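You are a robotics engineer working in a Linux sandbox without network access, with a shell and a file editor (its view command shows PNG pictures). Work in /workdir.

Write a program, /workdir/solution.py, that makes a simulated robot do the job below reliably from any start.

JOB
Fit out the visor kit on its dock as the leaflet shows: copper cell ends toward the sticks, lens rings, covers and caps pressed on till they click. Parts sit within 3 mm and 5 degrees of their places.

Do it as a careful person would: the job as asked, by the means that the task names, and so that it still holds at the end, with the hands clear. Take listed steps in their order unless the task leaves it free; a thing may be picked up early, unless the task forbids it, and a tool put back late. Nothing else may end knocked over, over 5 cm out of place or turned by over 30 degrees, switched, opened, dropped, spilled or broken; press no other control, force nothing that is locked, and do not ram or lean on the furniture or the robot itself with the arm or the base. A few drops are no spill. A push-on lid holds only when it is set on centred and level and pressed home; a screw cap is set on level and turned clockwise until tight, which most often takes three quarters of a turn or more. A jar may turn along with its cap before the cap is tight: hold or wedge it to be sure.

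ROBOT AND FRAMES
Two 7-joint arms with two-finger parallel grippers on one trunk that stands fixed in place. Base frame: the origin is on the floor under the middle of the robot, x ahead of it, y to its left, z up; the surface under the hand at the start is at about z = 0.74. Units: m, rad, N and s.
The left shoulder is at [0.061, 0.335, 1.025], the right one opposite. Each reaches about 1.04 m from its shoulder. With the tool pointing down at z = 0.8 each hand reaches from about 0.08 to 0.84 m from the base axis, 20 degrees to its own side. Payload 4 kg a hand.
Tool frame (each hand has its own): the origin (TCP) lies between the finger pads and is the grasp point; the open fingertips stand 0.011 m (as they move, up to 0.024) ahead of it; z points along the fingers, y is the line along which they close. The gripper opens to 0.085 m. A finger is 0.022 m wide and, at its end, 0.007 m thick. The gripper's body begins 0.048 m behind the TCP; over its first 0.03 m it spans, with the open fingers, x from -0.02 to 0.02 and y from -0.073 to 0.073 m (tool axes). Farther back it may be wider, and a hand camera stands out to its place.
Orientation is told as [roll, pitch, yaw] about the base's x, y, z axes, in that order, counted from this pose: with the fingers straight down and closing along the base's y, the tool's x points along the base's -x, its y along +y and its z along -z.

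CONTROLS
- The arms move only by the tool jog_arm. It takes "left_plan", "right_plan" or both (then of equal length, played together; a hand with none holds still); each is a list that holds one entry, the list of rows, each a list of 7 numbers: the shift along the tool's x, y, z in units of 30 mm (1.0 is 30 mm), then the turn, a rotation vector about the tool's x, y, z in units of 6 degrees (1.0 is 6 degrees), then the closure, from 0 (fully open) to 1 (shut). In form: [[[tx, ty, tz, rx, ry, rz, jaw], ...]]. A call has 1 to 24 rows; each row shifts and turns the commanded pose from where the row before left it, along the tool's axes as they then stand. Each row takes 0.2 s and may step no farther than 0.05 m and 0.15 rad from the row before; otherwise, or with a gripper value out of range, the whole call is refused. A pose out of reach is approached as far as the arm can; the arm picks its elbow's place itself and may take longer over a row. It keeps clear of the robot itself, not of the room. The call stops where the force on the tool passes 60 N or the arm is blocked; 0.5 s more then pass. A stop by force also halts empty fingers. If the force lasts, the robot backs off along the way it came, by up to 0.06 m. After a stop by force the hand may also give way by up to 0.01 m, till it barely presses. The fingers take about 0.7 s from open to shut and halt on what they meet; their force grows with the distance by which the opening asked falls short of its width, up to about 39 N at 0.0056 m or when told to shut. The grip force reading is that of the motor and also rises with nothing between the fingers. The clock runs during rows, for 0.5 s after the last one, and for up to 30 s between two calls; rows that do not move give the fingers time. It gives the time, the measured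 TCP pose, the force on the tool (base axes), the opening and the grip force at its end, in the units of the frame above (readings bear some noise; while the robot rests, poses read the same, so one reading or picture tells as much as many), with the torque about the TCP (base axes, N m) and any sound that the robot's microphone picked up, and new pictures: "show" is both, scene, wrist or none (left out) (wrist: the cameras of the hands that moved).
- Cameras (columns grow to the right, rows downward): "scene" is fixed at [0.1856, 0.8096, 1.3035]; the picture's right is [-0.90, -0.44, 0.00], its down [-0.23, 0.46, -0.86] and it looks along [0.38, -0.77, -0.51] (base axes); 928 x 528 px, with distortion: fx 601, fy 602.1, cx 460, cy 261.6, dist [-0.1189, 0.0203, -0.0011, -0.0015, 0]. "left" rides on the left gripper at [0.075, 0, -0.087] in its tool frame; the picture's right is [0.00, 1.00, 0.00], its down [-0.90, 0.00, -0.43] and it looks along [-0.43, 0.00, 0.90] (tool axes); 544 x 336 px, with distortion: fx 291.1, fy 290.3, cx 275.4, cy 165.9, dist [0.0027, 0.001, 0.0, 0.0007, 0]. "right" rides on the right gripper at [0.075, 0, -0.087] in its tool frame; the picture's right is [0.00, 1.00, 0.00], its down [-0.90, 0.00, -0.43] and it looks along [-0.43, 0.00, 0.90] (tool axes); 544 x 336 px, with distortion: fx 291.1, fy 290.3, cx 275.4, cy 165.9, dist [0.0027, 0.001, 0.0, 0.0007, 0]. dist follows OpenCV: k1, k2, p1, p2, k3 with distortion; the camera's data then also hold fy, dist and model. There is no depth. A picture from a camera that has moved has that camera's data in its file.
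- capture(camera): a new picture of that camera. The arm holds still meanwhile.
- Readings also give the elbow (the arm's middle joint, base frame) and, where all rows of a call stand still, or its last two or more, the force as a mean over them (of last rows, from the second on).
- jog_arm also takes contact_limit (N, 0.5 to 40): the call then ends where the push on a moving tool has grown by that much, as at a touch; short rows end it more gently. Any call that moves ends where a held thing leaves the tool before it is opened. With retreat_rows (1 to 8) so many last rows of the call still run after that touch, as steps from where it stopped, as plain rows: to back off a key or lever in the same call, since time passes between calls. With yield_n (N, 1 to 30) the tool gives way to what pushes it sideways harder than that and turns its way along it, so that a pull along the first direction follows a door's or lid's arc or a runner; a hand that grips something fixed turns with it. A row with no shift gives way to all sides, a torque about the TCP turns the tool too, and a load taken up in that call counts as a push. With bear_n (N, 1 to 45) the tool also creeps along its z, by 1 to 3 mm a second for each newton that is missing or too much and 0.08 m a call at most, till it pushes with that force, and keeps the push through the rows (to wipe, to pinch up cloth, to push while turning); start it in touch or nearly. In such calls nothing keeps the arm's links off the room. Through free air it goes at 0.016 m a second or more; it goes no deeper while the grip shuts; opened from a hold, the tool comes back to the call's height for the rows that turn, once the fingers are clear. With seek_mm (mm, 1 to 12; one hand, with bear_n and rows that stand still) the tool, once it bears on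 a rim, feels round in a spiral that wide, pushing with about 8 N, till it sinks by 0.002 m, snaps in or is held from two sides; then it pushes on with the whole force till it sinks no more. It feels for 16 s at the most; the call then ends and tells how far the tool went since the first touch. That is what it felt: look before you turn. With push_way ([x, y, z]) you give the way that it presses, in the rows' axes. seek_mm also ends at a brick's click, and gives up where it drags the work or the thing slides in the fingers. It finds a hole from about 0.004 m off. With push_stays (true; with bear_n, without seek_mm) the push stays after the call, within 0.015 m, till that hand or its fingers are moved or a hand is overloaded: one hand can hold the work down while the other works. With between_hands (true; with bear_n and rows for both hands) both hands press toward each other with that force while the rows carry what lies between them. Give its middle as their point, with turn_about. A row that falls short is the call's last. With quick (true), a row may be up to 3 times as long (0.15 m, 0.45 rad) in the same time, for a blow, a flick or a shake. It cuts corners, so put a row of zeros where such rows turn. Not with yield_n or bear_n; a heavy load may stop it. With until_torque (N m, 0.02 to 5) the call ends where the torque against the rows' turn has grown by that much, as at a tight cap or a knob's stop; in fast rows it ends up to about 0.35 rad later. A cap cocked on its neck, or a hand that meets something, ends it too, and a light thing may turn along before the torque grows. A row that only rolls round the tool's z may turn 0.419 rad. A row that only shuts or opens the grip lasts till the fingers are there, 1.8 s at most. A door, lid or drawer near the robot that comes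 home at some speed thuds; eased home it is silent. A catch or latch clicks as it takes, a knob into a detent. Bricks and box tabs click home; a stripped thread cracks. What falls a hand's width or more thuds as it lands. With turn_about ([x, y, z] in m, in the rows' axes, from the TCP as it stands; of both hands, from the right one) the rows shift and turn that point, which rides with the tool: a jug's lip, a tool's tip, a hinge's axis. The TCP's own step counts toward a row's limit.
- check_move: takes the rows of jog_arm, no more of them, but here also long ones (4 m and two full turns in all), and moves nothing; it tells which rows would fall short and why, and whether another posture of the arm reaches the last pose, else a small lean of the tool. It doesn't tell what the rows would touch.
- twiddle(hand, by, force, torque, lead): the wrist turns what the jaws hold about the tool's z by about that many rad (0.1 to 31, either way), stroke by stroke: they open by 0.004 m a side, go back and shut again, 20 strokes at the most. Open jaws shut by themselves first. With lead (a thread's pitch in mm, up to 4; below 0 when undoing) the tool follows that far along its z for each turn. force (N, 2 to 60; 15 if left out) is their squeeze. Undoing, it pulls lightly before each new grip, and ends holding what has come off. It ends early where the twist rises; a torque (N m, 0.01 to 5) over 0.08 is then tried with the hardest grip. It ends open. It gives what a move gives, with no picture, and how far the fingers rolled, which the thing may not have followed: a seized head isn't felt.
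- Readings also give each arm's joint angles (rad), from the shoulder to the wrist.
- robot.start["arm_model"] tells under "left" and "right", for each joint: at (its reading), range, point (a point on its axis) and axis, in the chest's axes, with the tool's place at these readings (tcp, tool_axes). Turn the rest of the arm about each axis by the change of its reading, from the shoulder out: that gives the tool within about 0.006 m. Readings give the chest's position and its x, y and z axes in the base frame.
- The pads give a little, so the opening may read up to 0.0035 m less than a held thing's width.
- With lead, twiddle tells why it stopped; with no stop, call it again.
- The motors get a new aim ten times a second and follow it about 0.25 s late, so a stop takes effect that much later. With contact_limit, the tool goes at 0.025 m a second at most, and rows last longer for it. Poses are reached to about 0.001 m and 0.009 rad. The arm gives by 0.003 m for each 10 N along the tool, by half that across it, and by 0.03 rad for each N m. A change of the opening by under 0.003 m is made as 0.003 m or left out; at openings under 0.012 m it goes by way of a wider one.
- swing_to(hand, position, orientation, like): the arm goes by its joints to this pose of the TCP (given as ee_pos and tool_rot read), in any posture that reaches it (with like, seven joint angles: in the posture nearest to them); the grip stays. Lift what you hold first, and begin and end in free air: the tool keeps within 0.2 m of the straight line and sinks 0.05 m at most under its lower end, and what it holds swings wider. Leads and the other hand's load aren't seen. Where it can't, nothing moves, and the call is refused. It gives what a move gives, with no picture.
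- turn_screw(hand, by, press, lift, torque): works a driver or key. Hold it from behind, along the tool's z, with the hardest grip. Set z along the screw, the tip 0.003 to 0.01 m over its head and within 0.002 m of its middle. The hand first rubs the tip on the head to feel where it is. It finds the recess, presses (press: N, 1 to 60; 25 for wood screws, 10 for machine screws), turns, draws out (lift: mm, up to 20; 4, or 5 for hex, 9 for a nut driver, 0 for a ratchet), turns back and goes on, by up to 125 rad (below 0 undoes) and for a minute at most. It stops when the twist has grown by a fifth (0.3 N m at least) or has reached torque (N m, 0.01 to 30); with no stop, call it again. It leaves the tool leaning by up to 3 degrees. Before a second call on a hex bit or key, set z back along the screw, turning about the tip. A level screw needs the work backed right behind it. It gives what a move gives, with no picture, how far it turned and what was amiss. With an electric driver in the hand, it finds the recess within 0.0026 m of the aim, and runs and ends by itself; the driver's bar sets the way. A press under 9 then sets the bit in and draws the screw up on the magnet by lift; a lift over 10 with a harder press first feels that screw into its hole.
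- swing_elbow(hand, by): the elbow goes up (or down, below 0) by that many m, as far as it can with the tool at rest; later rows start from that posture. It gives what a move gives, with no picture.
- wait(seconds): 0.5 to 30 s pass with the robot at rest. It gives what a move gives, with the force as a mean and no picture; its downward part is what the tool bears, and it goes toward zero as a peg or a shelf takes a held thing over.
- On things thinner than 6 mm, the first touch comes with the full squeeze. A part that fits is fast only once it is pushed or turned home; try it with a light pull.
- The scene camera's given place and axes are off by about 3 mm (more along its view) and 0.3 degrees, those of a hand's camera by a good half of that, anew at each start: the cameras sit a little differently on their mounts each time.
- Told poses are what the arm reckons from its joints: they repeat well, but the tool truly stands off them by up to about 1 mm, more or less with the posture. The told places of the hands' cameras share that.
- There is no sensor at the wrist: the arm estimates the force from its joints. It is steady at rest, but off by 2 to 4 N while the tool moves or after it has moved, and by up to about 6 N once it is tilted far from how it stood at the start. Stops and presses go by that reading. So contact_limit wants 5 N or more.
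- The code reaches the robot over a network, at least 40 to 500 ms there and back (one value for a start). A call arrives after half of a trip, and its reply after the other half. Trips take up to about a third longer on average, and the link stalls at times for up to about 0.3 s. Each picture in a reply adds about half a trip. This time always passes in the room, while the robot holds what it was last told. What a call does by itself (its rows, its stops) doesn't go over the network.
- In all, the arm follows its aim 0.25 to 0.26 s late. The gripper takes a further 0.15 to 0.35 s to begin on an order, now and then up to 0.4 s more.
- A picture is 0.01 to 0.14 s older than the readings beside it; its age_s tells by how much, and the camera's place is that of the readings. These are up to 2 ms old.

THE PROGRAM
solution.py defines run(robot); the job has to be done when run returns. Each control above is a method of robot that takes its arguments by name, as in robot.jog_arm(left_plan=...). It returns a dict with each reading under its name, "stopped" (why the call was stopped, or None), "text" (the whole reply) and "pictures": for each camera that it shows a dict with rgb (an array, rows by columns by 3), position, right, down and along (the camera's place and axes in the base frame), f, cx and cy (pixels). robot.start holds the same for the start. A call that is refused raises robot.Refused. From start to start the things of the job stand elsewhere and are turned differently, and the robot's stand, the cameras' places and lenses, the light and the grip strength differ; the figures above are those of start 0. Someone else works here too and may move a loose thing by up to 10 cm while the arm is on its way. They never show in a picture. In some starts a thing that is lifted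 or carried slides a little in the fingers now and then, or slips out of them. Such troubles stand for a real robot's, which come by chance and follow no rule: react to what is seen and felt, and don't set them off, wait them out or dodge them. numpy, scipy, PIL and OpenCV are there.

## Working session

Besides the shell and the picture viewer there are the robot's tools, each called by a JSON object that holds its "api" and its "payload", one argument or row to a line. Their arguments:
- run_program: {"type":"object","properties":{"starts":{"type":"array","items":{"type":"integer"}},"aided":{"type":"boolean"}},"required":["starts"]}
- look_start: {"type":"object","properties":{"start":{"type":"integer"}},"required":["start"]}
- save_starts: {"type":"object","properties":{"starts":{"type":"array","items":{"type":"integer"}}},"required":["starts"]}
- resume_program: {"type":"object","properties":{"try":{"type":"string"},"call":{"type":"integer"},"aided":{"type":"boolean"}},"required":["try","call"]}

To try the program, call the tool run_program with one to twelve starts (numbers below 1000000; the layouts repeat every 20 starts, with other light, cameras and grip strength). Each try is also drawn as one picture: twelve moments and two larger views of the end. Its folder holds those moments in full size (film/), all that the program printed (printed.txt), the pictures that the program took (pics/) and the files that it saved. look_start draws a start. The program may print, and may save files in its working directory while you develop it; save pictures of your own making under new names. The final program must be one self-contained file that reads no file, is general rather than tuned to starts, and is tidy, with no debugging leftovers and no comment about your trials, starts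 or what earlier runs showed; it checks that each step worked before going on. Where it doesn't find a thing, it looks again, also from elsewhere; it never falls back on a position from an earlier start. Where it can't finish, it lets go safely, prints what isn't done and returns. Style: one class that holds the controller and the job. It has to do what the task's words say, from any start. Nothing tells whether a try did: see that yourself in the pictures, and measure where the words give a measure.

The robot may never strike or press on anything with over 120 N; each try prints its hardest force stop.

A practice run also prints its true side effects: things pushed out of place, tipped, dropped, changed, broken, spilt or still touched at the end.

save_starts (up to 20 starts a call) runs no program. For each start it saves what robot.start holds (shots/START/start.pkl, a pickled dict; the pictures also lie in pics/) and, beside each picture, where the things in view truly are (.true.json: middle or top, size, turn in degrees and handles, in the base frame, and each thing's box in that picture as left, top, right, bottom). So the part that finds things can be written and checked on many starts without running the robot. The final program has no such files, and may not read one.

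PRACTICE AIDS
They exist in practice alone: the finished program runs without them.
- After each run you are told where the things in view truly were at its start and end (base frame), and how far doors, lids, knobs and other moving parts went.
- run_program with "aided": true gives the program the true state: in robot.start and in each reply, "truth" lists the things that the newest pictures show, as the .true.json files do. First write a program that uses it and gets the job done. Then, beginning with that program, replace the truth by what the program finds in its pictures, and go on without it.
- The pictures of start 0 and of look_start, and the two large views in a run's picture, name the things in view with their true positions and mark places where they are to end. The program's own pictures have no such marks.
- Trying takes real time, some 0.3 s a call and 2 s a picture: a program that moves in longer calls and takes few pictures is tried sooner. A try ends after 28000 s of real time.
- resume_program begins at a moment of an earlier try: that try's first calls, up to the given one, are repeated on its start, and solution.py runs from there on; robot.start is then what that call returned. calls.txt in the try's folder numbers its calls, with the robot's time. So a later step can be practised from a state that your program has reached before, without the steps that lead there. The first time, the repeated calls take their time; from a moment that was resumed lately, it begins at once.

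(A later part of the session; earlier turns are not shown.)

```bash
cd /workdir && cat src/e_find.py; sed -n 1,200p src/f_job.py
```

```text
@lru_cache(maxsize=None)
def top_view(name, attitude):
    """A thing as it shows from above in an attitude: its points with their colours, and its outline."""
    model, axes = new_thing(name).model, turn(np.radians(attitude))
    half = np.abs(axes) @ model.half
    step = max(1.5 * MM, half[:2].max() / 36)
    x, y = (np.arange(-np.ceil(h / step) - 1, np.ceil(h / step) + 2) * step for h in half[:2])
    grid = np.stack(np.meshgrid(x, y, np.linspace(half[2], -half[2], 60), indexing="ij"), axis=-1)
    inside = model_distance(model, grid @ axes + model.middle) < 0
    covered = inside.any(axis=-1)
    tops = np.take_along_axis(grid, inside.argmax(axis=-1)[..., None, None], axis=2)[:, :, 0]
    touched = prism_distances(model.prisms, tops[covered] @ axes + model.middle) < 1.2 * MM
    labels = np.array([name.split()[0] if colour == "tint" else colour for colour in model.colours])
    colours = labels[len(labels) - 1 - touched[:, ::-1].argmax(axis=1)]
    blurred = cv2.GaussianBlur(covered.astype(np.float32), (0, 0), 1, borderType=cv2.BORDER_CONSTANT)
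    rim = covered & (cv2.erode(covered.astype(np.uint8), None) == 0)
    outward = unit(-np.stack(np.gradient(blurred), axis=-1)[rim])
    return Record(lying=frame(UP * half[2], axes) @ frame(-model.middle), size=half[:2].max(),
                  points=tops[covered] + UP * half[2], colours=colours, height=np.median(tops[covered, 2]) + half[2],
                  rim=tops[rim, :2] + outward * step / 2, outward=outward)


def likeness(shades, colour):
    middle, leeway = np.array(COLOURS[colour], np.float32)
    return 1 / (1 + (((shades - middle) / leeway) ** 2).sum(axis=-1) ** 2)


def floor_height(things, points, ceiling=np.inf):
    """The height of the highest level surface under each point and the ceiling."""
    height = np.full(points.shape[:-1], TABLE_TOP)
    for thing in (thing for thing in things if thing.pose[2, 2] > 0.9):
        local = (points[..., :2] - thing.pose[:2, 3]) @ thing.pose[:2, :2]
        near = (np.abs(local) < thing.model.half[:2]).all(axis=-1)
        top = np.full(near.sum(), -1.0)
        for prism, inside in zip(thing.model.body, side_distances(thing.model.body, local[near]).T < 0):
            top[inside & (prism[7] >= top)] = prism[7] if prism[0] == SOLID else prism[6] if prism[6] > 0 else -1
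        top += local[near] @ thing.pose[2, :2] + thing.pose[2, 3]
        height[near] = np.maximum(height[near], top * (top < ceiling))
    return height


def open_pixels(view, covers):
    """A mask of the picture without its border, the fingers, their load and the covering things."""
    mask = np.ones(view.image.shape[:2], np.uint8)
    blocks = [carry(view.tool, np.array(list(product(*box.T)))) for box in view.fingers]
    for points in blocks + [carry(load.pose, load.model.edges[:, :3]) for load in view.load]:
        cv2.fillConvexPoly(mask, cv2.convexHull(project(view, points).astype(np.int32)), 0)
    mask = cv2.erode(mask, np.ones((11, 11)), borderValue=0)
    for thing in covers:
        cv2.fillConvexPoly(mask, cv2.convexHull(project(view, carry(thing.pose, thing.model.edges[:, :3])).astype(np.int32)), 0)
    return mask.astype(np.float32)


def evidence(views, points, colours, covers=()):
    """Maps over a grid of points: the contrast in four directions, then each colour's likeness."""
    total, weights = np.zeros((4 + len(colours), *points.shape[:2]), np.float32), np.full(points.shape[:2], 1e-3)
    for view in views:
        pixels = project(view, points)
        weight = sample(open_pixels(view, covers), pixels) * unit(view.pose[:3, 3] - points)[..., 2].clip(0) ** 4
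        rows, columns = np.nonzero(weight)
        if not len(rows):
            continue
        window = np.s_[rows.min():rows.max() + 1, columns.min():columns.max() + 1]
        shades = sample(view.shades, pixels[window])
        maps = [np.linalg.norm(np.roll(shades, way, (0, 1)) - np.roll(shades, np.negative(way), (0, 1)), axis=-1)
                for way in ((1, 0), (1, 1), (0, 1), (-1, 1))]
        maps = [np.minimum(contrast / 0.3, 1) for contrast in maps] + [likeness(shades, colour) for colour in colours]
        total[:, *window] += weight[window] * maps
        weights[window] += weight[window]
    return (total / weights).astype(np.float32)


def spaced(rows, count):
    return rows[np.random.default_rng(0).permutation(len(rows))[:count]]


def telling_colours(look):
    """The colours that cover enough of a top view to be seen, with their points and weights."""
    shares = {colour: np.mean(look.colours == colour) for colour in COLOURS}
    weights = {colour: share ** 0.5 for colour, share in shares.items() if share > 0.01}
    return [(colour, look.points[look.colours == colour], weight / sum(weights.values())) for colour, weight in weights.items()]


def table_grid(step):
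    return np.stack(np.meshgrid(np.arange(0.2, 1.05, step), np.arange(-0.72, 0.72, step), TABLE_TOP, indexing="ij"), axis=-1)[:, :, 0]


def likely_board(views):
    """The pose in which the board's outline takes in the most wood."""
    grid, size = table_grid(4 * MM), 2 * MODELS["board"].half[:2] / (4 * MM)
    wood = evidence(views, grid + UP * 9 * MM, ["wood"])[4]
    best = 0, None
    for angle in np.arange(-15, 15, 0.7):
        kernel = np.zeros((221, 221), np.float32)
        cv2.fillConvexPoly(kernel, np.rint(cv2.boxPoints(((110, 110), tuple(size), -angle)) * 16).astype(int), 1, shift=4)
        cover = cv2.filter2D(wood, -1, kernel / kernel.sum(), borderType=cv2.BORDER_CONSTANT)
        if cover.max() > best[0]:
            best = cover.max(), frame(grid.reshape(-1, 3)[cover.argmax()], turn(UP * np.radians(angle - 90)))
    return best[1]


def likely_poses(name, attitude, views, supports, covers, allowed, count):
    """The best matches of a top view on the supports, at points for which allowed holds: (score, pose) each."""
    look = top_view(name, attitude)
    step = np.clip(look.size / 14, 2 * MM, 5 * MM)
    border = int(1.5 * look.size / step) + 2
    grid = table_grid(step)
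    grid[..., 2] = floor_height(supports, grid)
    tops = np.dstack([grid[..., :2], cv2.blur(grid[..., 2], (5, 5)) + look.height])
    patches = telling_colours(look)
    maps = evidence(views, tops, [colour for colour, _, _ in patches], covers)
    maps = np.pad(maps, ((0, 0), (border, border), (border, border)))
    promising = cv2.blur(maps[4:].max(axis=0), (border, border))[border:-border, border:-border] > 0.02
    rows, columns = np.nonzero(promising & allowed(grid))
    if not len(rows):
        return []
    top, left = rows.min(), columns.min()
    grid = grid[top:rows.max() + 1, left:columns.max() + 1]

    def mean_at(layers, places):
        cells = np.rint(places / step).astype(int) + border + (top, left)
        return sum(maps[k, i:i + grid.shape[0], j:j + grid.shape[1]] for k, (i, j) in zip(layers, cells)) / len(cells)

    is_disc = new_thing(name).kind in ROUND and attitude != ON_SIDE
    samples = 30 + int(look.size / step)
    outward, rim = spaced(look.outward, samples), spaced(look.rim, samples)
    best, yaws = np.zeros(grid.shape[:2]), np.zeros(grid.shape[:2])
    for yaw in [0] if is_disc else np.arange(0, 2 * np.pi, min(1.3 * step / look.size, 0.3)):
        spin = turn(UP * yaw)[:2, :2].T
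        ways = np.rint((np.arctan2(outward[:, 1], outward[:, 0]) + yaw) / (np.pi / 4)).astype(int) % 4
        colour = sum(weight * mean_at([4 + k] * samples, spaced(points, samples // 2)[:, :2] @ spin)
                     for k, (_, points, weight) in enumerate(patches))
        score = colour * (0.2 + 0.8 * mean_at(ways, rim @ spin))
        yaws[score > best] = yaw
        best = np.maximum(best, score)
    best *= allowed(grid)
    peaks = []
    for _ in range(count):
        cell = np.unravel_index(best.argmax(), best.shape)
        peaks.append((best[cell], frame(grid[cell], turn(UP * yaws[cell])) @ look.lying))
        best[np.linalg.norm(grid - grid[cell], axis=-1) < 0.7 * look.size] = 0
    return peaks


def colour_match(thing, pose, views, others):
    """How well the pictures show the thing's colours where the pose puts them."""
    pose = unrolled(thing, pose)
    attitude = max((FLAT, OVER, ON_SIDE, ON_END, (90, 0, 0), (0, -90, 0)), key=lambda way: turn(np.radians(way))[2] @ pose[2, :3])
    look = top_view(thing.name, attitude)
    total = weights = 0.0
    for colour, points, weight in telling_colours(look):
        points = carry(pose @ inverse(look.lying), spaced(points, 40))
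        shown = [(view, points[in_sight(view, points + UP * MM, others)]) for view in views]
        found = [likeness(sample(view.shades, project(view, seen)[None])[0], colour) for view, seen in shown if len(seen)]
        if sum(map(len, found)) > 4:
            total, weights = total + weight * np.log(np.concatenate(found).mean() + 0.01), weights + weight
    return np.exp(total / weights) if weights else 0.0


def spot_evidence(part, pose, views):
    """How clearly the part's dark spots show where the pose puts them; below zero if they are missing."""
    places, way = SPOTS[part.kind]
    spots = np.array(places) * MM
    total = 0.0
    for view in views:
        middles, *sides = (carry(pose, spots + (0, y * MM, 0)) for y in (0, -5.5, 5.5))
        facing = way * pose[:3, 2] @ unit(view.pose[:3, 3] - middles[0])
        if facing > 0.3 and in_sight(view, middles, []).all():
            wobble = np.array(list(product((-1, 0, 1), repeat=2)))[:, None] * 1.2
            light = [sample(view.shades, project(view, points) + wobble)[..., 2] for points in (middles, *sides)]
            depth = (np.minimum(light[1], light[2]).mean(axis=0) - light[0]).mean(axis=1).max()
            total += facing * np.clip(depth - 0.12, -0.12, 0.12)
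    return total


def right_way_round(part, pose, views):
    """The pose, or the pose turned end over end if the part's spots speak for that."""
    if part.kind not in SPOTS:
        return pose
    flipped = unrolled(part, spun(part, pose, pose[:3, 0] * np.pi))
    return flipped if spot_evidence(part, flipped, views) > spot_evidence(part, pose, views) + 0.02 else pose


def settle(part, pose, floor, nudge):
    """The pose in which the part rests at that place, with its weight nudged aside; floor gives heights."""
    free = np.outer(pose[:2, 2], pose[:2, 2]) if lies_to_roll(part, pose) else np.eye(2)
    for _ in range(3):
        middle, points = middle_of(part, pose), carry(pose, part.model.edges[:, :3])
        faces = ConvexHull(np.c_[points[:, :2] - middle[:2], floor(points) - points[:, 2]]).equations
        faces = faces[faces[:, 2] >= min(0.6, faces[:, 2].max())]
        planes = -faces[:, (0, 1, 3)] / faces[:, 2:3]
        plane = planes[(planes @ (*free @ nudge, 1)).argmin()]
        along_x, along_y = free @ plane[:2]
        pose = shifted(spun(part, pose, [along_y, -along_x, 0]), UP * plane[2])
    return unrolled(part, pose)


class VisorKit:
    """The controller and the job."""

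    def __init__(self, robot):
        self.robot = robot
        self.state = robot.start
        self.mount = {hand: CAMERA_IN_TOOL for hand in HANDS}
        self.bias = {hand: np.zeros(3) for hand in HANDS}
        self.tool = {hand: self.reading(hand) for hand in HANDS}
        self.jaws = {hand: WIDE_OPEN for hand in HANDS}
        self.hold = None
        self.clicked = False
        self.pressed = False
        self.mirages = []
        self.board = new_thing("board")
        self.room = [new_thing("slab", frame(UP * TABLE_TOP))]
        self.dock = new_thing("dock")
        self.parts = [new_thing(name) for name, host, places, *_ in STEPS
                      for _ in range(len(places) * (2 if host == "wand" else 1))]
        self.seats = [Record(name=name, host=host, poses=seated_poses(name.split()[-1], place), depth=depth * MM,
                             clicks=clicks, done=False)
                      for name, kind, places, depth, clicks in STEPS
                      for host in [self.dock, *self.parts] if host.kind == kind for place in places]

    # Moving

    def reading(self, hand):
        axes = Rotation.from_euler("xyz", self.state[f"{hand}_tool_rot"]).as_matrix() @ POINTING_DOWN
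        return frame(np.array(self.state[f"{hand}_ee_pos"]) - self.bias[hand], axes)

    def call(self, hand, control, /, **arguments):
        """Runs a control and notes what it reports; returns why it stopped early, or an empty text."""
        self.state = control(**arguments)
        self.tool[hand] = self.reading(hand)
        self.clicked |= any(word in str(self.state.get("heard")) for word in ("snap", "click"))
        if self.hold and self.state[f"{self.hold.hand}_opening"] < self.hold.width / 2:
            part = self.give_up_hold()
            raise RuntimeError(f"the {part.name} slipped out of the fingers")
        return self.state["stopped"] or ("out of reach" if "out of reach" in self.state["text"] else "")

    def follow(self, hand, poses, **options):
        """Moves the tool through the poses; returns why it stopped early, or an empty text."""
        closure = 1 - self.jaws[hand] / WIDE_OPEN
        while poses:
            batch, poses = poses[:24], poses[24:]
            steps = [inverse(a) @ b for a, b in zip([self.tool[hand], *batch], batch)]
            rows = [np.r_[step[:3, 3] / 0.03, turn_vector(step) / np.radians(6), closure] for step in steps]
            stopped = self.call(hand, self.robot.jog_arm, **{f"{hand}_plan": [np.round(rows, 5).tolist()]}, **options)
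            if "left the tool" in stopped:
                self.set_jaws(hand, self.jaws[hand])
                reached = np.argmin([np.abs(pose - self.tool[hand]).sum() for pose in batch])
                poses = between(self.tool[hand], batch[reached]) + batch[reached + 1:] + poses
            elif stopped:
                return stopped
        return ""

    def line(self, hand, goal, stride=0.04, **options):
        return self.follow(hand, between(self.tool[hand], goal, stride=stride), **options)

    def set_jaws(self, hand, opening):
        self.jaws[hand] = min(opening, WIDE_OPEN)
        self.follow(hand, [self.tool[hand]])

    def obstacles(self, hand, but=None):
        other = next(name for name in HANDS if name != hand)
        idle = new_thing("hand", self.tool[other] @ frame(axes=turn([np.pi, 0, 0])))
        return [idle, *self.room, *self.things(but)]

    def things(self, *but):
        """Everything on the table whose place is known."""
        absent = [*but, self.hold and self.hold.part]
        return [thing for thing in (self.board, self.dock, *self.parts)
                if thing.pose is not None and not any(thing is other for other in absent)]

    def headroom(self, hand, poses):
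        """The least room that the hand and its load have at the poses."""
        points, margins = hand_points(round(self.hold.width if self.hold else self.jaws[hand], 3))
        if self.hold:
            load = carry(self.hold.pose, self.hold.part.model.edges[::5, :3])
            points, margins = np.vstack([points, load]), np.r_[margins, np.zeros(len(load))]
        swept = np.vstack([carry(pose, points) for pose in poses])
        return (distance_to(self.obstacles(hand), swept) - np.tile(margins, len(poses))).min()

    def crossing(self, hand, stops):
        """The poses of a way through the stops, or None if the arm can't follow it."""
        angles = [arm_angles(hand, stop, 0.08) for stop in stops]
        if any(each is None for each in angles):
            return None
        poses = [stops[0]]
        for start, end, a, b in zip(stops, stops[1:], angles, angles[1:]):
            poses += between(start, end, HANDS[hand] * (b[6] - a[6]), 0.03)
        return poses if all(arm_angles(hand, pose, 0.08) is not None for pose in poses) else None

    def travel(self, hand, goal):
        """Goes up, across and down to the goal, no higher than the things on the way require."""
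        start = self.tool[hand]
        shoulder = np.array([0.06, 0.33 * HANDS[hand], 0])
        for room, pull, height in product((0.014, 0.006, 0.0), (0, 0.15, 0.3), np.arange(0, 0.2, 0.02)):
            level = min(start[2, 3], goal[2, 3]) + height
            ends = [shifted(pose, UP * max(level - pose[2, 3], 0)) for pose in (start, goal)]
            inner = [shifted(pose, (shoulder - pose[:3, 3]) * (1, 1, 0) * pull) for pose in ends] if pull else []
            across = self.crossing(hand, [ends[0], *inner, ends[1]])
            if across and self.headroom(hand, across) > room:
                rise = between(start, ends[0]) + ends[:1] if level > start[2, 3] + MM else []
                sink = ends[1:] + between(ends[1], goal) if level > goal[2, 3] + MM else []
                stopped = self.follow(hand, rise + across[1:] + sink)
                if stopped:
                    raise RuntimeError(f"the {hand} hand was stopped on its way: {stopped}")
                return
        raise RuntimeError(f"the {hand} hand has no free way")

    def rest_pose(self, hand):
        return frame((0.38, 0.36 * HANDS[hand], 0.98), turn(UP * np.pi) @ POINTING_DOWN)

    def swing(self, hand, goal):
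        """Goes by the joints to the posture with the elbow up."""
        orientation = Rotation.from_matrix(goal[:3, :3] @ POINTING_DOWN).as_euler("xyz")
        self.call(hand, self.robot.swing_to, hand=hand, position=goal[:3, 3].tolist(), orientation=orientation.tolist(),
                  like=arm_angles(hand, goal).tolist())

    def park(self, hand):
        rest = self.rest_pose(hand)
        if np.linalg.norm(self.tool[hand][:3, 3] - rest[:3, 3]) > 0.01:
            self.travel(hand, rest)

    def make_way(self, hand):
        self.park(next(name for name in HANDS if name != hand))

    # Looking

    def look(self, hand):
        picture = self.robot.capture(camera=hand)["pictures"][hand]
        view = make_view(picture, self.state[f"{hand}_opening"], self.mount[hand])
        self.bias[hand] += (self.reading(hand)[:3, 3] - view.tool[:3, 3]) / 2
        self.tool[hand] = view.tool
        return view

    def calibrate(self, hand, views):
        """Finds how the camera sits on the hand from where the open fingers show."""
        model = Record(**vars(MODELS["jaws"]))
        model.edges = model.edges[model.edges[:, 1] < 0.022]
        view = Record(**vars(views[0]))
        view.image, view.pose, view.fingers = np.mean([each.image for each in views], axis=0), CAMERA_IN_TOOL, None
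        jaws = frame(axes=turn([-np.pi / 2, 0, 0]))
        spread = (0.002,) * 3 + (0.003,) * 3
        pose, share = max((fit_pose(model, shifted(jaws, np.array(guess) * MM), [view], spread, (8, 6, 4, 3, 2, 1.5), prior=jaws)
                           for guess in product((-3, 0, 3), repeat=3)), key=lambda fit: fit[1])
        self.note("calibrated", hand, (pose[:3, 3] / MM), share)  #DEV
        if share > 0.5:
            self.mount[hand] = jaws @ inverse(pose) @ CAMERA_IN_TOOL
            for each in views:
                each.pose = each.tool @ self.mount[hand]

    def sweep(self, hand, lean, xs, *ys):
        """Pictures of this hand's half of the table."""
        self.make_way(hand)
        self.set_jaws(hand, WIDE_OPEN)
        axes = turn([0, -lean, 0]) @ turn(UP * np.pi) @ POINTING_DOWN
        (near, far), (inner, outer) = xs, ys[hand == "right"]
        places = ((near, inner), (far, inner), (far, outer), (near, outer))
        poses = [frame(np.r_[place, 1.1] - axes @ CAMERA_IN_TOOL[:3, 3], axes) for place in places]
        views = self.view_from(hand, [pose for pose in poses if self.is_free(hand, pose)])
        if self.mount[hand] is CAMERA_IN_TOOL:
            self.calibrate(hand, views)
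        return views

    def furnish(self):
        """Adds the leaflet behind the board and the wall on its right to what the hands keep off."""
        self.room += [new_thing("leaflet", self.board.pose @ frame((0, 0.162, 0), turn([-0.47, 0, 0]))),
                      new_thing("slab", self.board.pose @ frame((0.605, 0, 0), turn([0, -np.pi / 2, 0])))]

    def move_to_pose(self, thing, pose):
        """Notes a thing's new pose; what is seated on it goes along."""
        for part in self.parts:
            if part.seat and part.seat.host is thing and part.pose is not None:
                self.move_to_pose(part, pose @ inverse(thing.pose) @ part.pose)
        thing.pose = pose

    def surroundings(self, thing):
        """The known things other than this one and what is seated on it."""
        def rides(part):
            return part.seat is not None and (part.seat.host is thing or rides(part.seat.host))
        return [other for other in self.things(thing) if not rides(other)]

    def supports(self, thing):
        """What a thing may lie on: the board and, once it has been handled, anything unlike itself."""
        return [other for other in self.surroundings(thing) if other is self.board or thing.handled and other.name != thing.name]

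    def resting_poses(self, thing, pose):
        """The ways in which a thing could rest at that place, the nearest first."""
        ceiling = max(middle_of(thing, pose)[2], TABLE_TOP + 0.01)
        supports, poses = self.supports(thing), []
        for nudge in np.array([(1, 1), (1, -1), (-1, 1), (-1, -1)]) * max(thing.model.half.max() / 12, 2 * MM):
            rest = settle(thing, pose, lambda points: floor_height(supports, points, ceiling), nudge)
            if all(np.linalg.norm((rest - other)[2, :3]) > 0.02 for other in poses):
                poses.append(rest)
        return sorted(poses, key=lambda rest: np.linalg.norm((rest - pose)[2, :3]))
```

```bash
cd /workdir && sed -n 200,520p src/f_job.py
```

```text
    def refine(self, thing, guess, views, reach):
        """Fits a thing as resting on its supports, or freely if that explains the pictures far better."""
        others, reaches = self.things(thing), np.geomspace(reach, 1.5, 6)

        def fit_resting(pose):
            for stage in np.split(reaches, 3):
                pose, share = fit_pose(thing.model, self.resting_poses(thing, pose)[0], views, LEVEL, stage, others)
            return pose, share

        free, free_share = fit_pose(thing.model, guess, views, LOOSE, reaches, others)
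        starts = self.resting_poses(thing, guess) + self.resting_poses(thing, free)[:1]
        pose, share = max(map(fit_resting, starts), key=lambda fit: fit[1])
        raised = middle_of(thing, free)[2] - middle_of(thing, starts[-1])[2]
        self.note("   refine", thing.name, free_share, share, np.degrees(np.linalg.norm(pose[2, :3] - free[2, :3])), (middle_of(thing, free) - middle_of(thing, pose)) / MM)  #DEV
        if raised > -1.5 * MM and free_share > share + 0.15:
            pose, share = free, free_share - 0.1
        return unrolled(thing, pose), share

    def is_vacant(self, points, radius):
        """Whether a part of that radius could lie at the points: on the table, in front of the leaflet."""
        local = carry(inverse(self.board.pose), points)
        along, ahead = np.abs(local[..., 0]), local[..., 1]
        return (along < 0.57) & (ahead > -0.36) & ((ahead + radius < 0.163) | (along > 0.28))

    def judge(self, thing, guess, views):
        """Fits a thing from a guess; returns how well the result explains the pictures, and the pose."""
        middle, others = middle_of(thing, guess), self.things(thing)
        near = [view for view in views if in_sight(view, carry(guess, thing.model.edges[::9, :3]), []).mean() > 0.2]
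        if not near:
            return 0, guess
        pixel = min(np.linalg.norm(view.pose[:3, 3] - middle) / view.focal[0] for view in near)
        pose, share = self.refine(thing, guess, near, np.clip((3 * MM + thing.model.half.max() / 25) / pixel, 4, 10))
        score = share * colour_match(thing, pose, near, others) ** 0.7
        middle = middle_of(thing, pose)
        score *= distance_to([other for other in others if other.name == thing.name], middle[None])[0] > 6 * MM
        score *= 0.75 ** sum(name == thing.name and np.linalg.norm(place - middle) < 0.015 for name, place in self.mirages)
        self.note("  cand", thing.name, share, score, middle_of(thing, pose) / MM, pose[2, :3])  #DEV
        return score, pose

    def search(self, thing, views):
        """The best place of a thing in the pictures, as (score, pose)."""
        others = [other for other in self.surroundings(thing) if other is not self.board]
        attitudes = USUAL.get(thing.kind, [FLAT]) + FALLEN.get(thing.kind, []) * thing.handled

        def allowed(points):
            room = distance_to(others, points.reshape(-1, 3) + UP * 0.007, 0.007).reshape(points.shape[:2])
            return self.is_vacant(points, thing.model.half[:2].min()) & (room > 0.006)

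        covers = [other for other in others if other.kind == "visor" and not thing.handled]
        peaks = [peak for attitude in attitudes
                 for peak in likely_poses(thing.name, attitude, views, self.supports(thing), covers, allowed, 6)]
        peaks.sort(key=lambda peak: -peak[0])
        best = 0, None
        for coarse, guess in peaks[:8]:
            if coarse < max(0.15, 0.7 * peaks[0][0] * (best[0] > 0.5)):
                break
            self.note(" peak", coarse)  #DEV
            for half_turns in (0, 1) if thing.kind in ("dock", "visor", "pad") else (0,):
                match = self.judge(thing, spun(thing, guess, UP * np.pi * half_turns), views)
                best = max(best, match, key=lambda fit: fit[0])
        return self.polish(thing, best, views)

    def polish(self, thing, best, views):
        """Tries a middling match again from a little to each side."""
        score, pose = best
        step = max(thing.model.half.max() / 15, 3 * MM)
        for shift in [(1, 0, 0), (-1, 0, 0), (0, 1, 0), (0, -1, 0)] if 0.15 < score < 0.55 else ():
            guess = shifted(pose, resting_frame(thing, pose)[:3, :3] @ shift * step)
            best = max(best, self.judge(thing, guess, views), key=lambda fit: fit[0])
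        return self.polish(thing, best, views) if best[0] > score + 0.05 else best

    def find_board(self, views, guess):
        """Fits the board to the edges of its colour, which shadows don't share."""
        hues = [Record(**{**vars(view), "image": 100 + 200 * view.shades[..., :2]}) for view in views]
        spread = (0.005, 0.005, 0.0002, 1e-4, 1e-4, 0.02)
        self.board.pose, share = fit_pose(self.board.model, guess, hues, spread, things=self.things(self.board))
        self.note("FOUND", "board", share, (self.board.pose - guess)[:3, 3] / MM)  #DEV

    def find_all(self, views):
        """Checks the loose things' places and searches for those that aren't there; returns those not found."""
        loose = [part for part in self.parts if not part.seat]
        loose = [self.dock, *sorted(loose, key=lambda part: (part.kind == "cover", -part.model.half.max()))]
        known = {id(thing): self.judge(thing, thing.pose, views) for thing in loose if thing.pose is not None}
        doubtful = [thing for thing in loose if known.get(id(thing), (0,))[0] < 0.5]
        for thing in doubtful:
            if thing is not self.dock:
                thing.pose = None
        for thing in loose:
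            score, pose = known.get(id(thing), (0, None))
            if score < 0.5:
                score, pose = max((score + 0.05, pose), self.search(thing, views), key=lambda fit: fit[0])
            self.note("FOUND", thing.name, score, pose is not None and middle_of(thing, pose) / MM, pose is not None and pose[2, :3])  #DEV
            if score > FOUND:
                self.move_to_pose(thing, pose)
        return [thing for thing in loose if thing.pose is None]

    def survey(self):
        """Looks over the table, from further places too until everything is found."""
        views = []
        for sweep in SWEEPS:
            views += [view for hand in HANDS for view in self.sweep(hand, *sweep)]
            if self.board.pose is None:
                self.find_board(views, likely_board(views))
                self.furnish()
            missing = self.find_all(views)
            if not missing:
                return
            for thing in missing:
                thing.handled = thing is not self.dock

    def relocate(self, part, views):
        """Finds the part in pictures from close by; returns whether it is there."""
        score, pose = self.judge(part, part.pose, views)
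        if score < 0.55 or part.kind == "cap" or part.handled:
            score, pose = max((score + 0.05, pose), self.search(part, views), key=lambda fit: fit[0])
        if score > FOUND:
            pose = right_way_round(part, pose, views)
            self.note("relocated", part.name, score, (middle_of(part, pose) - middle_of(part)) / MM, pose[2, :3])  #DEV
            part.pose = pose
        else: self.note("NOT THERE", part.name, score)  #DEV
        return score > FOUND

    def is_free(self, hand, tool):
        return arm_angles(hand, tool) is not None and self.headroom(hand, [tool]) > 0.016

    def lookout(self, hand, tool, height):
        """Two poses to look from: one off to the side, then one straight over the tool pose."""
        over = max((shifted(tool, UP * lift) for lift in np.arange(height, 0.2, 0.015)),
                   key=lambda pose: (arm_angles(hand, pose, 0.04) is not None, round(min(self.headroom(hand, [pose]), 0.016), 3)))
        inward = unit((np.array([0.06, 0.33 * HANDS[hand], 0]) - over[:3, 3]) * (1, 1, 0))
        sides = sorted((tool[:3, 1], -tool[:3, 1]), key=lambda side: -side @ inward)
        for lift, side in product((0.03, 0.06, 0.09), (*sides, inward)):
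            aside = shifted(over, UP * lift + side * (1, 1, 0) * 0.055)
            if self.is_free(hand, aside):
                return [aside, over]
        return [over]

    def view_from(self, hand, poses):
        views = []
        for pose in poses:
            self.travel(hand, pose)
            views.append(self.look(hand))
        return views

    def refit_host(self, host, views):
        """Measures the place of the thing that is to take a part."""
        pose, share = fit_pose(host.model, host.pose, views, (0.002, 0.002, 0.001, 0.01, 0.01, 0.02), things=self.things(host))
        self.note("host", host.name, (middle_of(host, pose) - middle_of(host)) / MM, np.degrees(turn_vector(pose @ inverse(host.pose))), share)  #DEV
        if share < FOUND:
            raise RuntimeError(f"the {host.name} is not where it was")
        self.move_to_pose(host, pose)

    def check_hold(self, view):
        """Measures how the part sits between the fingers, and whether it has slid."""
        hold = self.hold
        near = Record(**vars(view))
        near.pose, near.tool, near.load = self.mount[hold.hand], np.eye(4), []

        def fit(guess, spread):
            return fit_pose(hold.part.model, guess, [near], spread, (8, 6, 4, 3, 2, 1.5, 1.5))

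        pose, share = fit(hold.pose, (0.002, 0.0003, 0.0006, 0.01, 0.02, 0.02))
        slides = product((-6, 0, 6), (0, 5), (-0.25, 0, 0.25)) if share < 0.7 else [(0, 0, 0)]
        slid, slid_share = max((fit(frame((x * MM, 0, z * MM), turn([0, pitch, 0])) @ hold.pose, (0.004, 0.0003, 0.003, 0.02, 0.15, 0.03))
                                for x, z, pitch in slides), key=lambda each: each[1])
        self.note("hold", (middle_of(hold.part, pose) - middle_of(hold.part, hold.pose)) / MM, np.degrees(turn_vector(pose @ inverse(hold.pose))), share, "SLID" if slid_share > share + 0.1 else "or", (middle_of(hold.part, slid) - middle_of(hold.part, hold.pose)) / MM, np.degrees(turn_vector(slid @ inverse(hold.pose))), slid_share)  #DEV
        if max(share, slid_share) < FOUND:
            raise RuntimeError(f"the {hold.part.name} does not sit as it was gripped")
        hold.pose = slid if slid_share > share + 0.1 else pose
        view.load = [Record(model=hold.part.model, pose=view.tool @ hold.pose)]

    # Planning

    def effort(self, hand, tool, opening, obstacles):
        """How awkward it is to have the fingers there; infinite if they can't be."""
        lean = tilt_of(-tool[:3, 2])
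        angles = [arm_angles(hand, shifted(tool, UP * lift)) for lift in (0, 0.12)]
        if lean > 1.05 or angles[0] is None or angles[1] is None:
            return np.inf
        points, margins = hand_points(round(min(opening, WIDE_OPEN), 3))
        points = carry(tool, points)
        room = (distance_to(obstacles, points, 0.012) - margins).min()
        if room < 0.7 * MM:
            return np.inf
        side_room = (distance_to(obstacles, points + UP * 4 * MM, 0.012) - margins).min()
        strain = max(abs(angles[0][6]) - 2.3, 0) + 2 * max(0.5 - angles[1][3], 0) + 4 * max(-HANDS[hand] * tool[1, 3] - 0.15, 0)
        return 1.5 * lean + 0.2 * lean * np.sign(-tool[2, 0]) + strain + max(5 * MM - side_room, 0) / (2.5 * MM) + max(1.5 * MM - room, 0) / MM

    def detour(self, hand, tool):
        """The cost of taking the hand from where it is to a pose."""
        change = inverse(self.tool[hand]) @ tool
        return 0.15 * np.linalg.norm(turn_vector(change)) + np.linalg.norm(change[:3, 3])

    def plan(self, part, goals):
        """The best hand and grip to bring the part to one of goals(grip), which yields (dislike, pose, seat)."""
        best, known = None, {}

        def effort(hand, tool, opening, obstacles):
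            key = hand, opening, (tool.round(4) + 0.0).tobytes()
            if key not in known:
                known[key] = self.effort(hand, tool, opening, obstacles)
            return known[key]

        chance = np.random.default_rng(part.troubles)
        grips = [(dislike + 0.4 * part.troubles * chance.random(), grip, width) for dislike, grip, width in grips_on(part)]
        grips.sort(key=lambda grip: grip[0] + 3 * tilt_of(-(part.pose @ grip[1])[:3, 2]))
        for hand in HANDS:
            idle = next(name for name in HANDS if name != hand)
            parked = new_thing("hand", self.rest_pose(idle) @ frame((0, 0, 0.2), turn([np.pi, 0, 0])))
            around = [parked, *self.room, *self.things(part)]
            for dislike, grip, width in grips:
                tool = part.pose @ grip
                cost = dislike + self.detour(hand, tool)
                if best and cost + 1.3 * tilt_of(-tool[:3, 2]) >= best.cost:
                    continue
                pick, gap = min((effort(hand, tool, width + gap, [part, *around]) + extra, gap)
                                for gap, extra in ((0.014, 0), (0.008, 0.3), (0.005, 0.9)))
                if pick == np.inf:
                    continue
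                for extra, goal, seat in goals(grip):
                    total = cost + pick + extra
                    end = goal @ grip
                    if best and total + 1.3 * tilt_of(-end[:3, 2]) >= best.cost:
                        continue
                    if part.kind == "cell" and seat:
                        end = shifted(end, UP * 0.01)
                    total += effort(hand, end, width + 0.006, around)
                    if total < (best.cost if best else np.inf):
                        best = Record(cost=total, hand=hand, grip=grip, width=width, gap=gap, goal=goal, seat=seat)
        return best

    def seat_goals(self, seats):
        goals = [(0, seat.host.pose @ pose, seat) for seat in seats for pose in seat.poses]
        return lambda grip: goals

    def free_spots(self, part):
        """Level places near the robot with room for the part and the fingers, best first."""
        radius = np.linalg.norm(part.model.half[:2] if is_upright(part) else part.model.half)
        ring = outline(1, 1, 1, 0.3)[0]
        spots = []
        for x, y in product(np.arange(0.33 + radius, 0.8, 0.02), np.arange(-0.36, 0.37, 0.03)):
            floors = floor_height([self.board], (x, y) + ring * (radius + 0.012))
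            floor = floors.max()
            around = np.vstack([np.insert((x, y) + ring * r, 2, floor + 0.007, axis=1)
                                for r in np.linspace(0, radius + 0.03, 6)])
            if np.ptp(floors) < MM and distance_to(self.things(part), around).min() > 0.006:
                spots.append(np.array([x, y, floor]))
        spots.sort(key=lambda spot: np.hypot(spot[0] - 0.42, spot[1]) + 0.3 * np.linalg.norm(spot - middle_of(part)))
        chosen = []
        for spot in spots:
            if all(np.linalg.norm(spot - other) > 0.06 for other in chosen):
                chosen.append(spot)
        return chosen[:8]

    def spot_goals(self, part, spots, turns):
        """Poses of the part set down at the spots, level or tipped toward upright by one of the turns, in degrees.

        A part that is left lying has its top end toward the robot or the side, where a hand gets at it."""
        rest = (inverse(resting_frame(part, part.pose)) @ part.pose)[:3, :3]
        up = own_up(part.kind)

        def goals(grip):
            for angle, way in product(turns, (1, -1) if any(turns) else (1,)):
                axes = turn(rest @ grip[:3, 1] * np.radians(angle * way)) @ rest
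                if angle and (axes @ up)[2] < (rest @ up)[2] + 0.45:
                    continue
                height = -((part.model.edges[:, :3] - part.model.middle) @ axes[2]).min()
                for (rank, spot), yaw in product(enumerate(spots), np.arange(12) * np.pi / 6):
                    goal = frame(spot + UP * height, turn(UP * yaw) @ axes) @ frame(-part.model.middle)
                    toward = goal[0, :3] @ up
                    if angle or abs((axes @ up)[2]) > 0.5 or -0.8 < toward < -0.2:
                        yield 0.1 * rank + (90 - angle) % 90 / 25 + max(toward, 0), goal, None
        return goals

    def progress(self, part, seats):
        """The best plan that seats the part or, if it isn't upright, tips it toward that."""
        if is_upright(part):
            return self.plan(part, self.seat_goals(seats))
        return self.plan(part, self.spot_goals(part, self.free_spots(part), TIPPING.get(part.kind, (90, 82))))

    def next_move(self, part, seats):
        """A plan that makes progress if there is a good one, else one to a free spot from where there is."""
        best = self.progress(part, seats)
        for spot in self.free_spots(part) if best is None or best.cost > 3.8 else ():
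            plan = self.plan(part, self.spot_goals(part, [spot], (0,)))
            if plan:
                there, part.pose = part.pose, plan.goal
                onward = self.progress(part, seats)
                part.pose = there
                if onward:
                    return best if best and best.cost < plan.cost + onward.cost + 1 else plan
        return best

    def pressing_pose(self, part, opening):
        """The hand and tool pose that set the fingertips squarely on the middle of a seated part."""
        seat = part.seat
        top = middle_of(part, seat.poses[0]) + UP * abs(own_up(part.kind) @ part.model.half)
        options = []
        for hand, angle, pitch in product(HANDS, range(90, 450, 30 if part.kind in ("ring", "cap") else 180), (0, 8, -8, 16, -16)):
            lean = np.radians(pitch)
            axes = turn(UP * np.radians(angle)) @ POINTING_DOWN @ turn([0, lean, 0])
            pinch = top + UP * (6 * abs(np.sin(lean)) + 6 * np.cos(lean) + 5) * MM
            tool = seat.host.pose @ frame(pinch - axes[:, 2] * (fingertip(opening) - 0.011), axes)
            cost = 3 * abs(lean) + self.detour(hand, tool)
            options.append((cost + self.effort(hand, shifted(tool, UP * 4 * MM), opening, self.room + self.things(part)), hand, tool))
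        cost, hand, tool = min(options, key=lambda option: option[0])
        if cost == np.inf:
            raise RuntimeError(f"no finger gets at the {part.name}")
        return hand, tool

    # Handling

    def rise(self, hand, up=UP, by=0.045):
        self.line(hand, shifted(self.tool[hand], up * by), stride=0.015)

    def approach(self, part, seats):
        """Plans a move, and looks at the part from over its grip until plan and sight agree."""
        plan, misses = self.next_move(part, seats), 0
        for _ in range(6):
            if plan is None:
```

```bash
cd /workdir && sed -n 520,770p src/f_job.py; cat src/z_debug.py build.py; cat tr.py
```

```text
            if plan is None:
                break
            hand, aimed = plan.hand, part.pose @ plan.grip
            self.note("plan", part.name, hand, plan.cost, plan.gap, bool(plan.seat), np.degrees(tilt_of(-aimed[:3, 2])), np.degrees(tilt_of(-(plan.goal @ plan.grip)[:3, 2])))  #DEV
            self.make_way(hand)
            if self.jaws[hand] < WIDE_OPEN:
                self.set_jaws(hand, WIDE_OPEN)
            if not self.relocate(part, self.view_from(hand, self.lookout(hand, aimed, 0.05 + part.model.half.max() / 2))):
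                misses += 1
                if misses < 2:
                    continue
                self.mirages.append((part.name, middle_of(part)))
                raise RuntimeError(f"the {part.name} is not where it was")
            plan = self.next_move(part, seats)
            if plan and plan.hand == hand:
                change = inverse(aimed) @ part.pose @ plan.grip
                if np.linalg.norm(change[:3, 3]) < 0.03 and np.linalg.norm(turn_vector(change)) < 0.6:
                    return plan
        raise RuntimeError(f"no grip on the {part.name}")

    def pick_up(self, part, plan):
        hand, tool = plan.hand, part.pose @ plan.grip
        up = unit(UP - tool[:3, 1] * tool[2, 1])
        self.set_jaws(hand, plan.width + plan.gap)
        self.line(hand, shifted(tool, up * 0.04))
        if self.line(hand, tool, stride=0.005, contact_limit=8) and self.height_over(hand, tool, up) > 2.5 * MM:
            self.report(hand, tool, "met")  #DEV
            raise RuntimeError(f"the fingers met something at the {part.name}")
        self.set_jaws(hand, 0)
        opening = self.state[f"{hand}_opening"]
        self.note("gripped", opening, self.state[f"{hand}_contact_force"], (self.tool[hand][:3, 3] - tool[:3, 3]) / MM)  #DEV
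        part.handled |= opening > 2 * MM
        if not -0.004 < opening - plan.width < 0.002:
            self.set_jaws(hand, max(opening, plan.width) + plan.gap)
            raise RuntimeError(f"the fingers missed the {part.name}")
        self.hold = Record(hand=hand, part=part, pose=inverse(plan.grip), width=plan.width, origin=part.pose)
        self.clicked = self.pressed = False
        self.line(hand, shifted(self.tool[hand], up * 0.025), stride=0.01)

    def height_over(self, hand, tool, up):
        return (self.tool[hand][:3, 3] - tool[:3, 3]) @ up

    def give_up_hold(self):
        """Notes that the held part is no longer held, and where it left the hand."""
        hold, self.hold = self.hold, None
        hold.part.pose = unrolled(hold.part, self.tool[hold.hand] @ hold.pose)
        return hold.part

    def let_go(self, up):
        hand, width = self.hold.hand, self.hold.width
        self.give_up_hold()
        self.set_jaws(hand, width + 0.006)
        self.rise(hand, up)

    def set_down(self, goal):
        """Lowers the held part to a pose until it touches, and leaves it there."""
        hand, part = self.hold.hand, self.hold.part
        tool = goal @ inverse(self.hold.pose)
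        self.travel(hand, self.lookout(hand, tool, 0.02)[-1])
        self.line(hand, shifted(tool, -UP * 3 * MM), stride=0.003, contact_limit=6)
        self.report(hand, tool, "down")  #DEV
        self.let_go(UP)
        part.pose = self.resting_poses(part, part.pose)[0]

    def bear(self, hand, up, force, **options):
        """Pushes against the direction up with a force in N."""
        way = (-up @ self.tool[hand][:3, :3]).round(4).tolist()
        self.follow(hand, [self.tool[hand]] * 9, bear_n=force, push_way=way, **options)

    def ease_off(self, hand, up):
        self.bear(hand, up, 6)
        self.rise(hand, up, 3 * MM)

    def line_up(self, seat, local):
        """Holds the part just over its seat, by sight; returns the tool's pose with the part in the seat."""
        hand = self.hold.hand
        views = self.view_from(hand, self.lookout(hand, seat.host.pose @ local @ inverse(self.hold.pose), seat.depth + 0.03))
        for view in views:
            self.check_hold(view)
        for gap in (0.008, 0.004):
            self.refit_host(seat.host, views)
            tool = seat.host.pose @ local @ inverse(self.hold.pose)
            if arm_angles(hand, tool, 0.08) is None or tilt_of(-tool[:3, 2]) > 1.1:
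                raise RuntimeError(f"the {seat.name} sits too far askew in the fingers")
            self.line(hand, shifted(tool, seat.host.pose[:3, 2] * (seat.depth + gap)), stride=0.02)
            if gap > 0.004:
                views.append(self.look(hand))
                self.check_hold(views[-1])
        return tool

    def push_in(self, seat, tool):
        """Lowers the held part into its seat and pushes; returns whether it went in."""
        hand, up = self.hold.hand, seat.host.pose[:3, 2]
        self.line(hand, shifted(tool, -up * 0.002), stride=0.002, contact_limit=8)
        self.report(hand, tool, "touch")  #DEV
        self.bear(hand, up, 12 if seat.clicks else 8)
        self.report(hand, tool, "press1")  #DEV
        limit = 0.0105 if seat.name == "cell" else 0.0035
        if not self.clicked and self.height_over(hand, tool, up) > limit:
            self.bear(hand, up, 10, seek_mm=4)
            self.report(hand, tool, "seek")  #DEV
        is_in = self.clicked or self.height_over(hand, tool, up) < limit
        for force in (22, 32) if seat.clicks and is_in else ():
            if not self.clicked:
                self.bear(hand, up, force)
                self.report(hand, tool, f"press{force}")  #DEV
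        self.ease_off(hand, up)
        self.report(hand, tool, "eased")  #DEV
        return is_in or self.clicked

    def insert(self, plan):
        """Brings the held part into its seat, trying afresh if it catches, and lets go of it."""
        seat, part = plan.seat, self.hold.part
        local = inverse(seat.host.pose) @ plan.goal
        if not self.push_in(seat, self.line_up(seat, local)):
            self.rise(plan.hand, seat.host.pose[:3, 2], 0.02)
            tool = self.line_up(seat, local)
            if not self.push_in(seat, tool) and self.height_over(plan.hand, tool, seat.host.pose[:3, 2]) > seat.depth - MM:
                raise RuntimeError(f"the {part.name} does not go into its place")
        self.let_go(seat.host.pose[:3, 2])
        part.pose = seat.host.pose @ local

    def press(self, part):
        """Presses a part that lies in its seat home with the fingertips; returns whether it went home."""
        seat, up = part.seat, part.seat.host.pose[:3, 2]
        opening = {"ring": 0.034, "cover": 0.01}.get(part.kind, 0.0)
        hand, tool = self.pressing_pose(part, opening)
        self.make_way(hand)
        self.travel(hand, self.lookout(hand, tool, 0.03)[-1])
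        self.set_jaws(hand, opening)
        self.line(hand, shifted(tool, up * 0.02))
        self.line(hand, shifted(tool, -up * 0.002), stride=0.003, contact_limit=8)
        self.report(hand, tool, "ftouch")  #DEV
        for force in (15, 25, 35, 45) if self.height_over(hand, tool, up) < seat.depth + 2 * MM else ():
            if not self.clicked:
                self.bear(hand, up, force if seat.clicks else min(force, 40))
                self.report(hand, tool, f"fpress{force}")  #DEV
        self.ease_off(hand, up)
        self.report(hand, tool, "feased")  #DEV
        is_down = self.height_over(hand, tool, up) < 3 * MM
        self.rise(hand, up)
        self.pressed = True
        return self.clicked if seat.clicks else is_down

    def inspect(self, part):
        """Looks at a seated part from two sides; returns its pose, and whether that is in its place."""
        seat = part.seat
        hand = min(HANDS, key=lambda name: np.linalg.norm(self.tool[name][:3, 3] - middle_of(part)))
        self.set_jaws(hand, WIDE_OPEN)
        views = self.view_from(hand, self.lookout(hand, self.tool[hand], 0.015)[::-1])
        self.refit_host(seat.host, views)
        pose, share = fit_pose(part.model, part.pose, views, (0.003,) * 3 + (0.1,) * 3, things=self.things(part))
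        shift, angle = seat_error(part, pose, seat)
        self.note("seated", part.name, shift / MM, np.degrees(angle), share, self.clicked)  #DEV
        leeway = 2 if needs_pressing(seat) else 1
        return pose, share > FOUND and np.linalg.norm(shift) < 3 * MM * leeway and angle < np.radians(5) * leeway

    def secure(self, part, seat):
        """Presses a part that lies in its seat home if it needs that, and checks how it sits."""
        part.seat = seat
        try:
            is_home = self.clicked or not needs_pressing(seat) or self.press(part)
            pose, in_place = self.inspect(part)
            seat.done = is_home and in_place
        finally:
            part.seat = seat if seat.done else None
        if not seat.done:
            part.pose = pose
            raise RuntimeError(f"the {part.name} does not sit right")

    def recover(self):
        """Puts back what is held, draws the hands clear and looks everything over afresh."""
        for hand in HANDS:
            if self.tool[hand][2, 3] < TABLE_TOP + 0.13:
                self.rise(hand)
        if self.hold:
            self.set_down(self.hold.origin)
        self.survey()

    # The job

    def advance(self, part, seats):
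        """Takes a part one step nearer to sitting in one of the seats."""
        if part.pose is None or self.dock.pose is None:
            raise RuntimeError(f"the {part.name if part.pose is None else 'dock'} is nowhere to be seen")
        for seat in seats:
            if lies_in(part, seat) and (self.clicked or not self.pressed or not seat.clicks):
                self.secure(part, seat)
                return
        plan = self.approach(part, seats)
        self.pick_up(part, plan)
        if plan.seat:
            self.insert(plan)
            self.secure(part, plan.seat)
        else:
            self.set_down(plan.goal)

    def fit(self, name):
        """Seats every part of that name; returns whether that worked."""
        in_trouble = False
        for _ in range(ATTEMPTS):
            seats = [seat for seat in self.seats if seat.name == name and not seat.done]
            if not seats:
                break
            part = min((part for part in self.parts if part.name == name and not part.seat), key=lambda part: part.troubles // 3)
            try:
                if in_trouble:
                    self.recover()
                in_trouble = False
                self.advance(part, seats)
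            except (RuntimeError, ValueError, self.robot.Refused) as trouble:
                print(f"Trying again: {trouble}.")
                self.note("TROUBLE", trouble)  #DEV
                part.troubles += 1
                in_trouble = True
        return all(seat.done for seat in self.seats if seat.name == name)

    def withdraw(self):
        """Lets go of anything held where it finds support, and takes both hands clear."""
        if self.hold:
            hand = self.hold.hand
            self.line(hand, shifted(self.tool[hand], -UP * 0.3), stride=0.005, contact_limit=6)
            self.let_go(UP)
        for hand in HANDS:
            self.park(hand)

    def run(self):
        try:
            for hand in reversed(HANDS):
                self.swing(hand, self.rest_pose(hand))
            self.survey()
            for name, *_ in STEPS:
                if not self.fit(name):
                    break
            self.withdraw()
        except (RuntimeError, ValueError, self.robot.Refused) as trouble:
            print(f"Stopped: {trouble}.")
        undone = [seat.name for seat in self.seats if not seat.done]
        print(f"Not done: {', '.join(undone)}." if undone else "The kit is fitted out.")


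def run(robot):
    VisorKit(robot).run()
import pickle,time,traceback,builtins
np.set_printoptions(precision=2,suppress=True,linewidth=250)
_out=open('notes.txt','w');_log=[]
def _note(self,*a):
    print('%.0f'%self.state['t'],*[round(float(x),4 if abs(x)<0.1 else 2) if isinstance(x,(float,np.floating)) else x for x in a],file=_out,flush=True)
def _report(self,hand,tool,tag):
    st=self.state
    self.note('   ',tag,(self.tool[hand][:3,3]-tool[:3,3])/MM,st[hand+'_contact_force'],st[hand+'_opening'],(st['stopped'] or '')[:60],{k:v for k,v in st.items() if not k.startswith(('left_','right_','chest')) and 'joints' not in k and k not in('text','t','stopped','pictures','truth')})
VisorKit.note=_note;VisorKit.report=_report
class _Spy:
    def __init__(s,r): s.r=r;s.start=r.start;s.Refused=r.Refused;s.n=0;s.last=r.start;s.txt=open('texts.txt','w')
    def __getattr__(s,k):
        def f(**a):
            o=getattr(s.r,k)(**a);s.n+=1;s.last=o
            print('#',s.n,k,{q:(len(v[0]) if q.endswith('plan') else v) for q,v in a.items()},[(h[0],o[h+'_ee_pos'],o[h+'_contact_force'],o[h+'_opening']) for h in HANDS if h+'_plan' in a],'\n'+'\n'.join(l for l in o['text'].split('\n') if not l.startswith(('left','right','chest','truth'))) [:700],file=s.txt,flush=True)
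            return o
        return f
_look=VisorKit.look
def _look2(self,hand):
    v=_look(self,hand);o=self.robot.last;v.truth=o.get('truth');v.n=self.robot.n
    j=self.state[hand+'_joint angles']
    if abs(j[2])>.3: self.note('ELBOW',hand,j)
    _log.append(dict(joints=j,n=v.n,t=self.state['t'],hand=hand,pic=o['pictures'][hand],truth=v.truth,opening=self.state[hand+'_opening'],mount=self.mount[hand],hold=self.hold and (self.hold.part.name,self.hold.pose.copy()),things=[(t.name,t.pose.copy()) for t in self.things()]))
    return v
VisorKit.look=_look2
def run(robot):
    t0=time.time();k=VisorKit(_Spy(robot))
    try: k.run()
    except Exception: print(traceback.format_exc()[-150:]);print(traceback.format_exc(),file=_out,flush=True)
    pickle.dump(_log,open('log.pkl','wb'));print('real',round(time.time()-t0),'cpu',round(time.process_time()))
import sys,glob,re
mode=sys.argv[1]
s=''.join(open(f).read() for f in sorted(glob.glob('/workdir/src/[a-f]_*.py')))
if mode=='final':
    s=''.join(l for l in s.splitlines(True) if '#DEV' not in l)
else:
    if mode=='aided': s+=open('/workdir/src/z_aided.py').read()
    s+=open('/workdir/src/z_debug.py').read()
    for f in sys.argv[2:]: s+=open(f).read()
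open('/workdir/solution.py','w').write(s);compile(s,'solution.py','exec');print(len(s.splitlines()),'lines')
"""tr.py RUNPREFIX [n]: the lines before each TROUBLE, with the truth of the last look and the next one"""
import sys,glob,pickle,numpy as np,re
W={'visor':'trial visor','pad':'face pad','wand':'control wand','cell':'battery cell','cover':'cell cover','cap':'stick cap','red ring':'red lens ring','blue ring':'blue lens ring','pack':'power pack'}
N=int(sys.argv[2]) if len(sys.argv)>2 else 3
for d in sorted(g for p in sys.argv[1].split(',') for g in glob.glob(f'runs/{p}*')):
    L=[l.rstrip() for l in open(d+'/notes.txt') if not re.match(r'\d+ +(refine|cand|peak|FOUND|ELBOW)',l)];G=None
    for i,l in enumerate(L):
        if 'TROUBLE' not in l: continue
        print('--',d[5:],l[:110])
        for x in L[max(0,i-N):i]: print('    ',re.sub(r' +',' ',x)[:125])
        G=G or pickle.load(open(d+'/log.pkl','rb'));t=int(l.split()[0]);k=[w for w in W if w in l]
        if k and G[0]['truth']:
            e=[e for e in G if e['t']<=t+.6][-1];p=e['pic']['position']
            T=sorted([u for u in e['truth'] if u['name']==W[k[0]]],key=lambda u:np.linalg.norm(np.subtract(u['centre'],p)))[:1]
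            if T:
                a=[u for e in G if t+.6<e['t']<t+45 for u in e['truth'] if u['name']==W[k[0]]];a=sorted(a,key=lambda u:np.linalg.norm(np.subtract(u['centre'],T[0]['centre'])))[:1]
                print('     truth',*[(u['centre'],u['yaw'],u['tilt']) for u in T+a])
```

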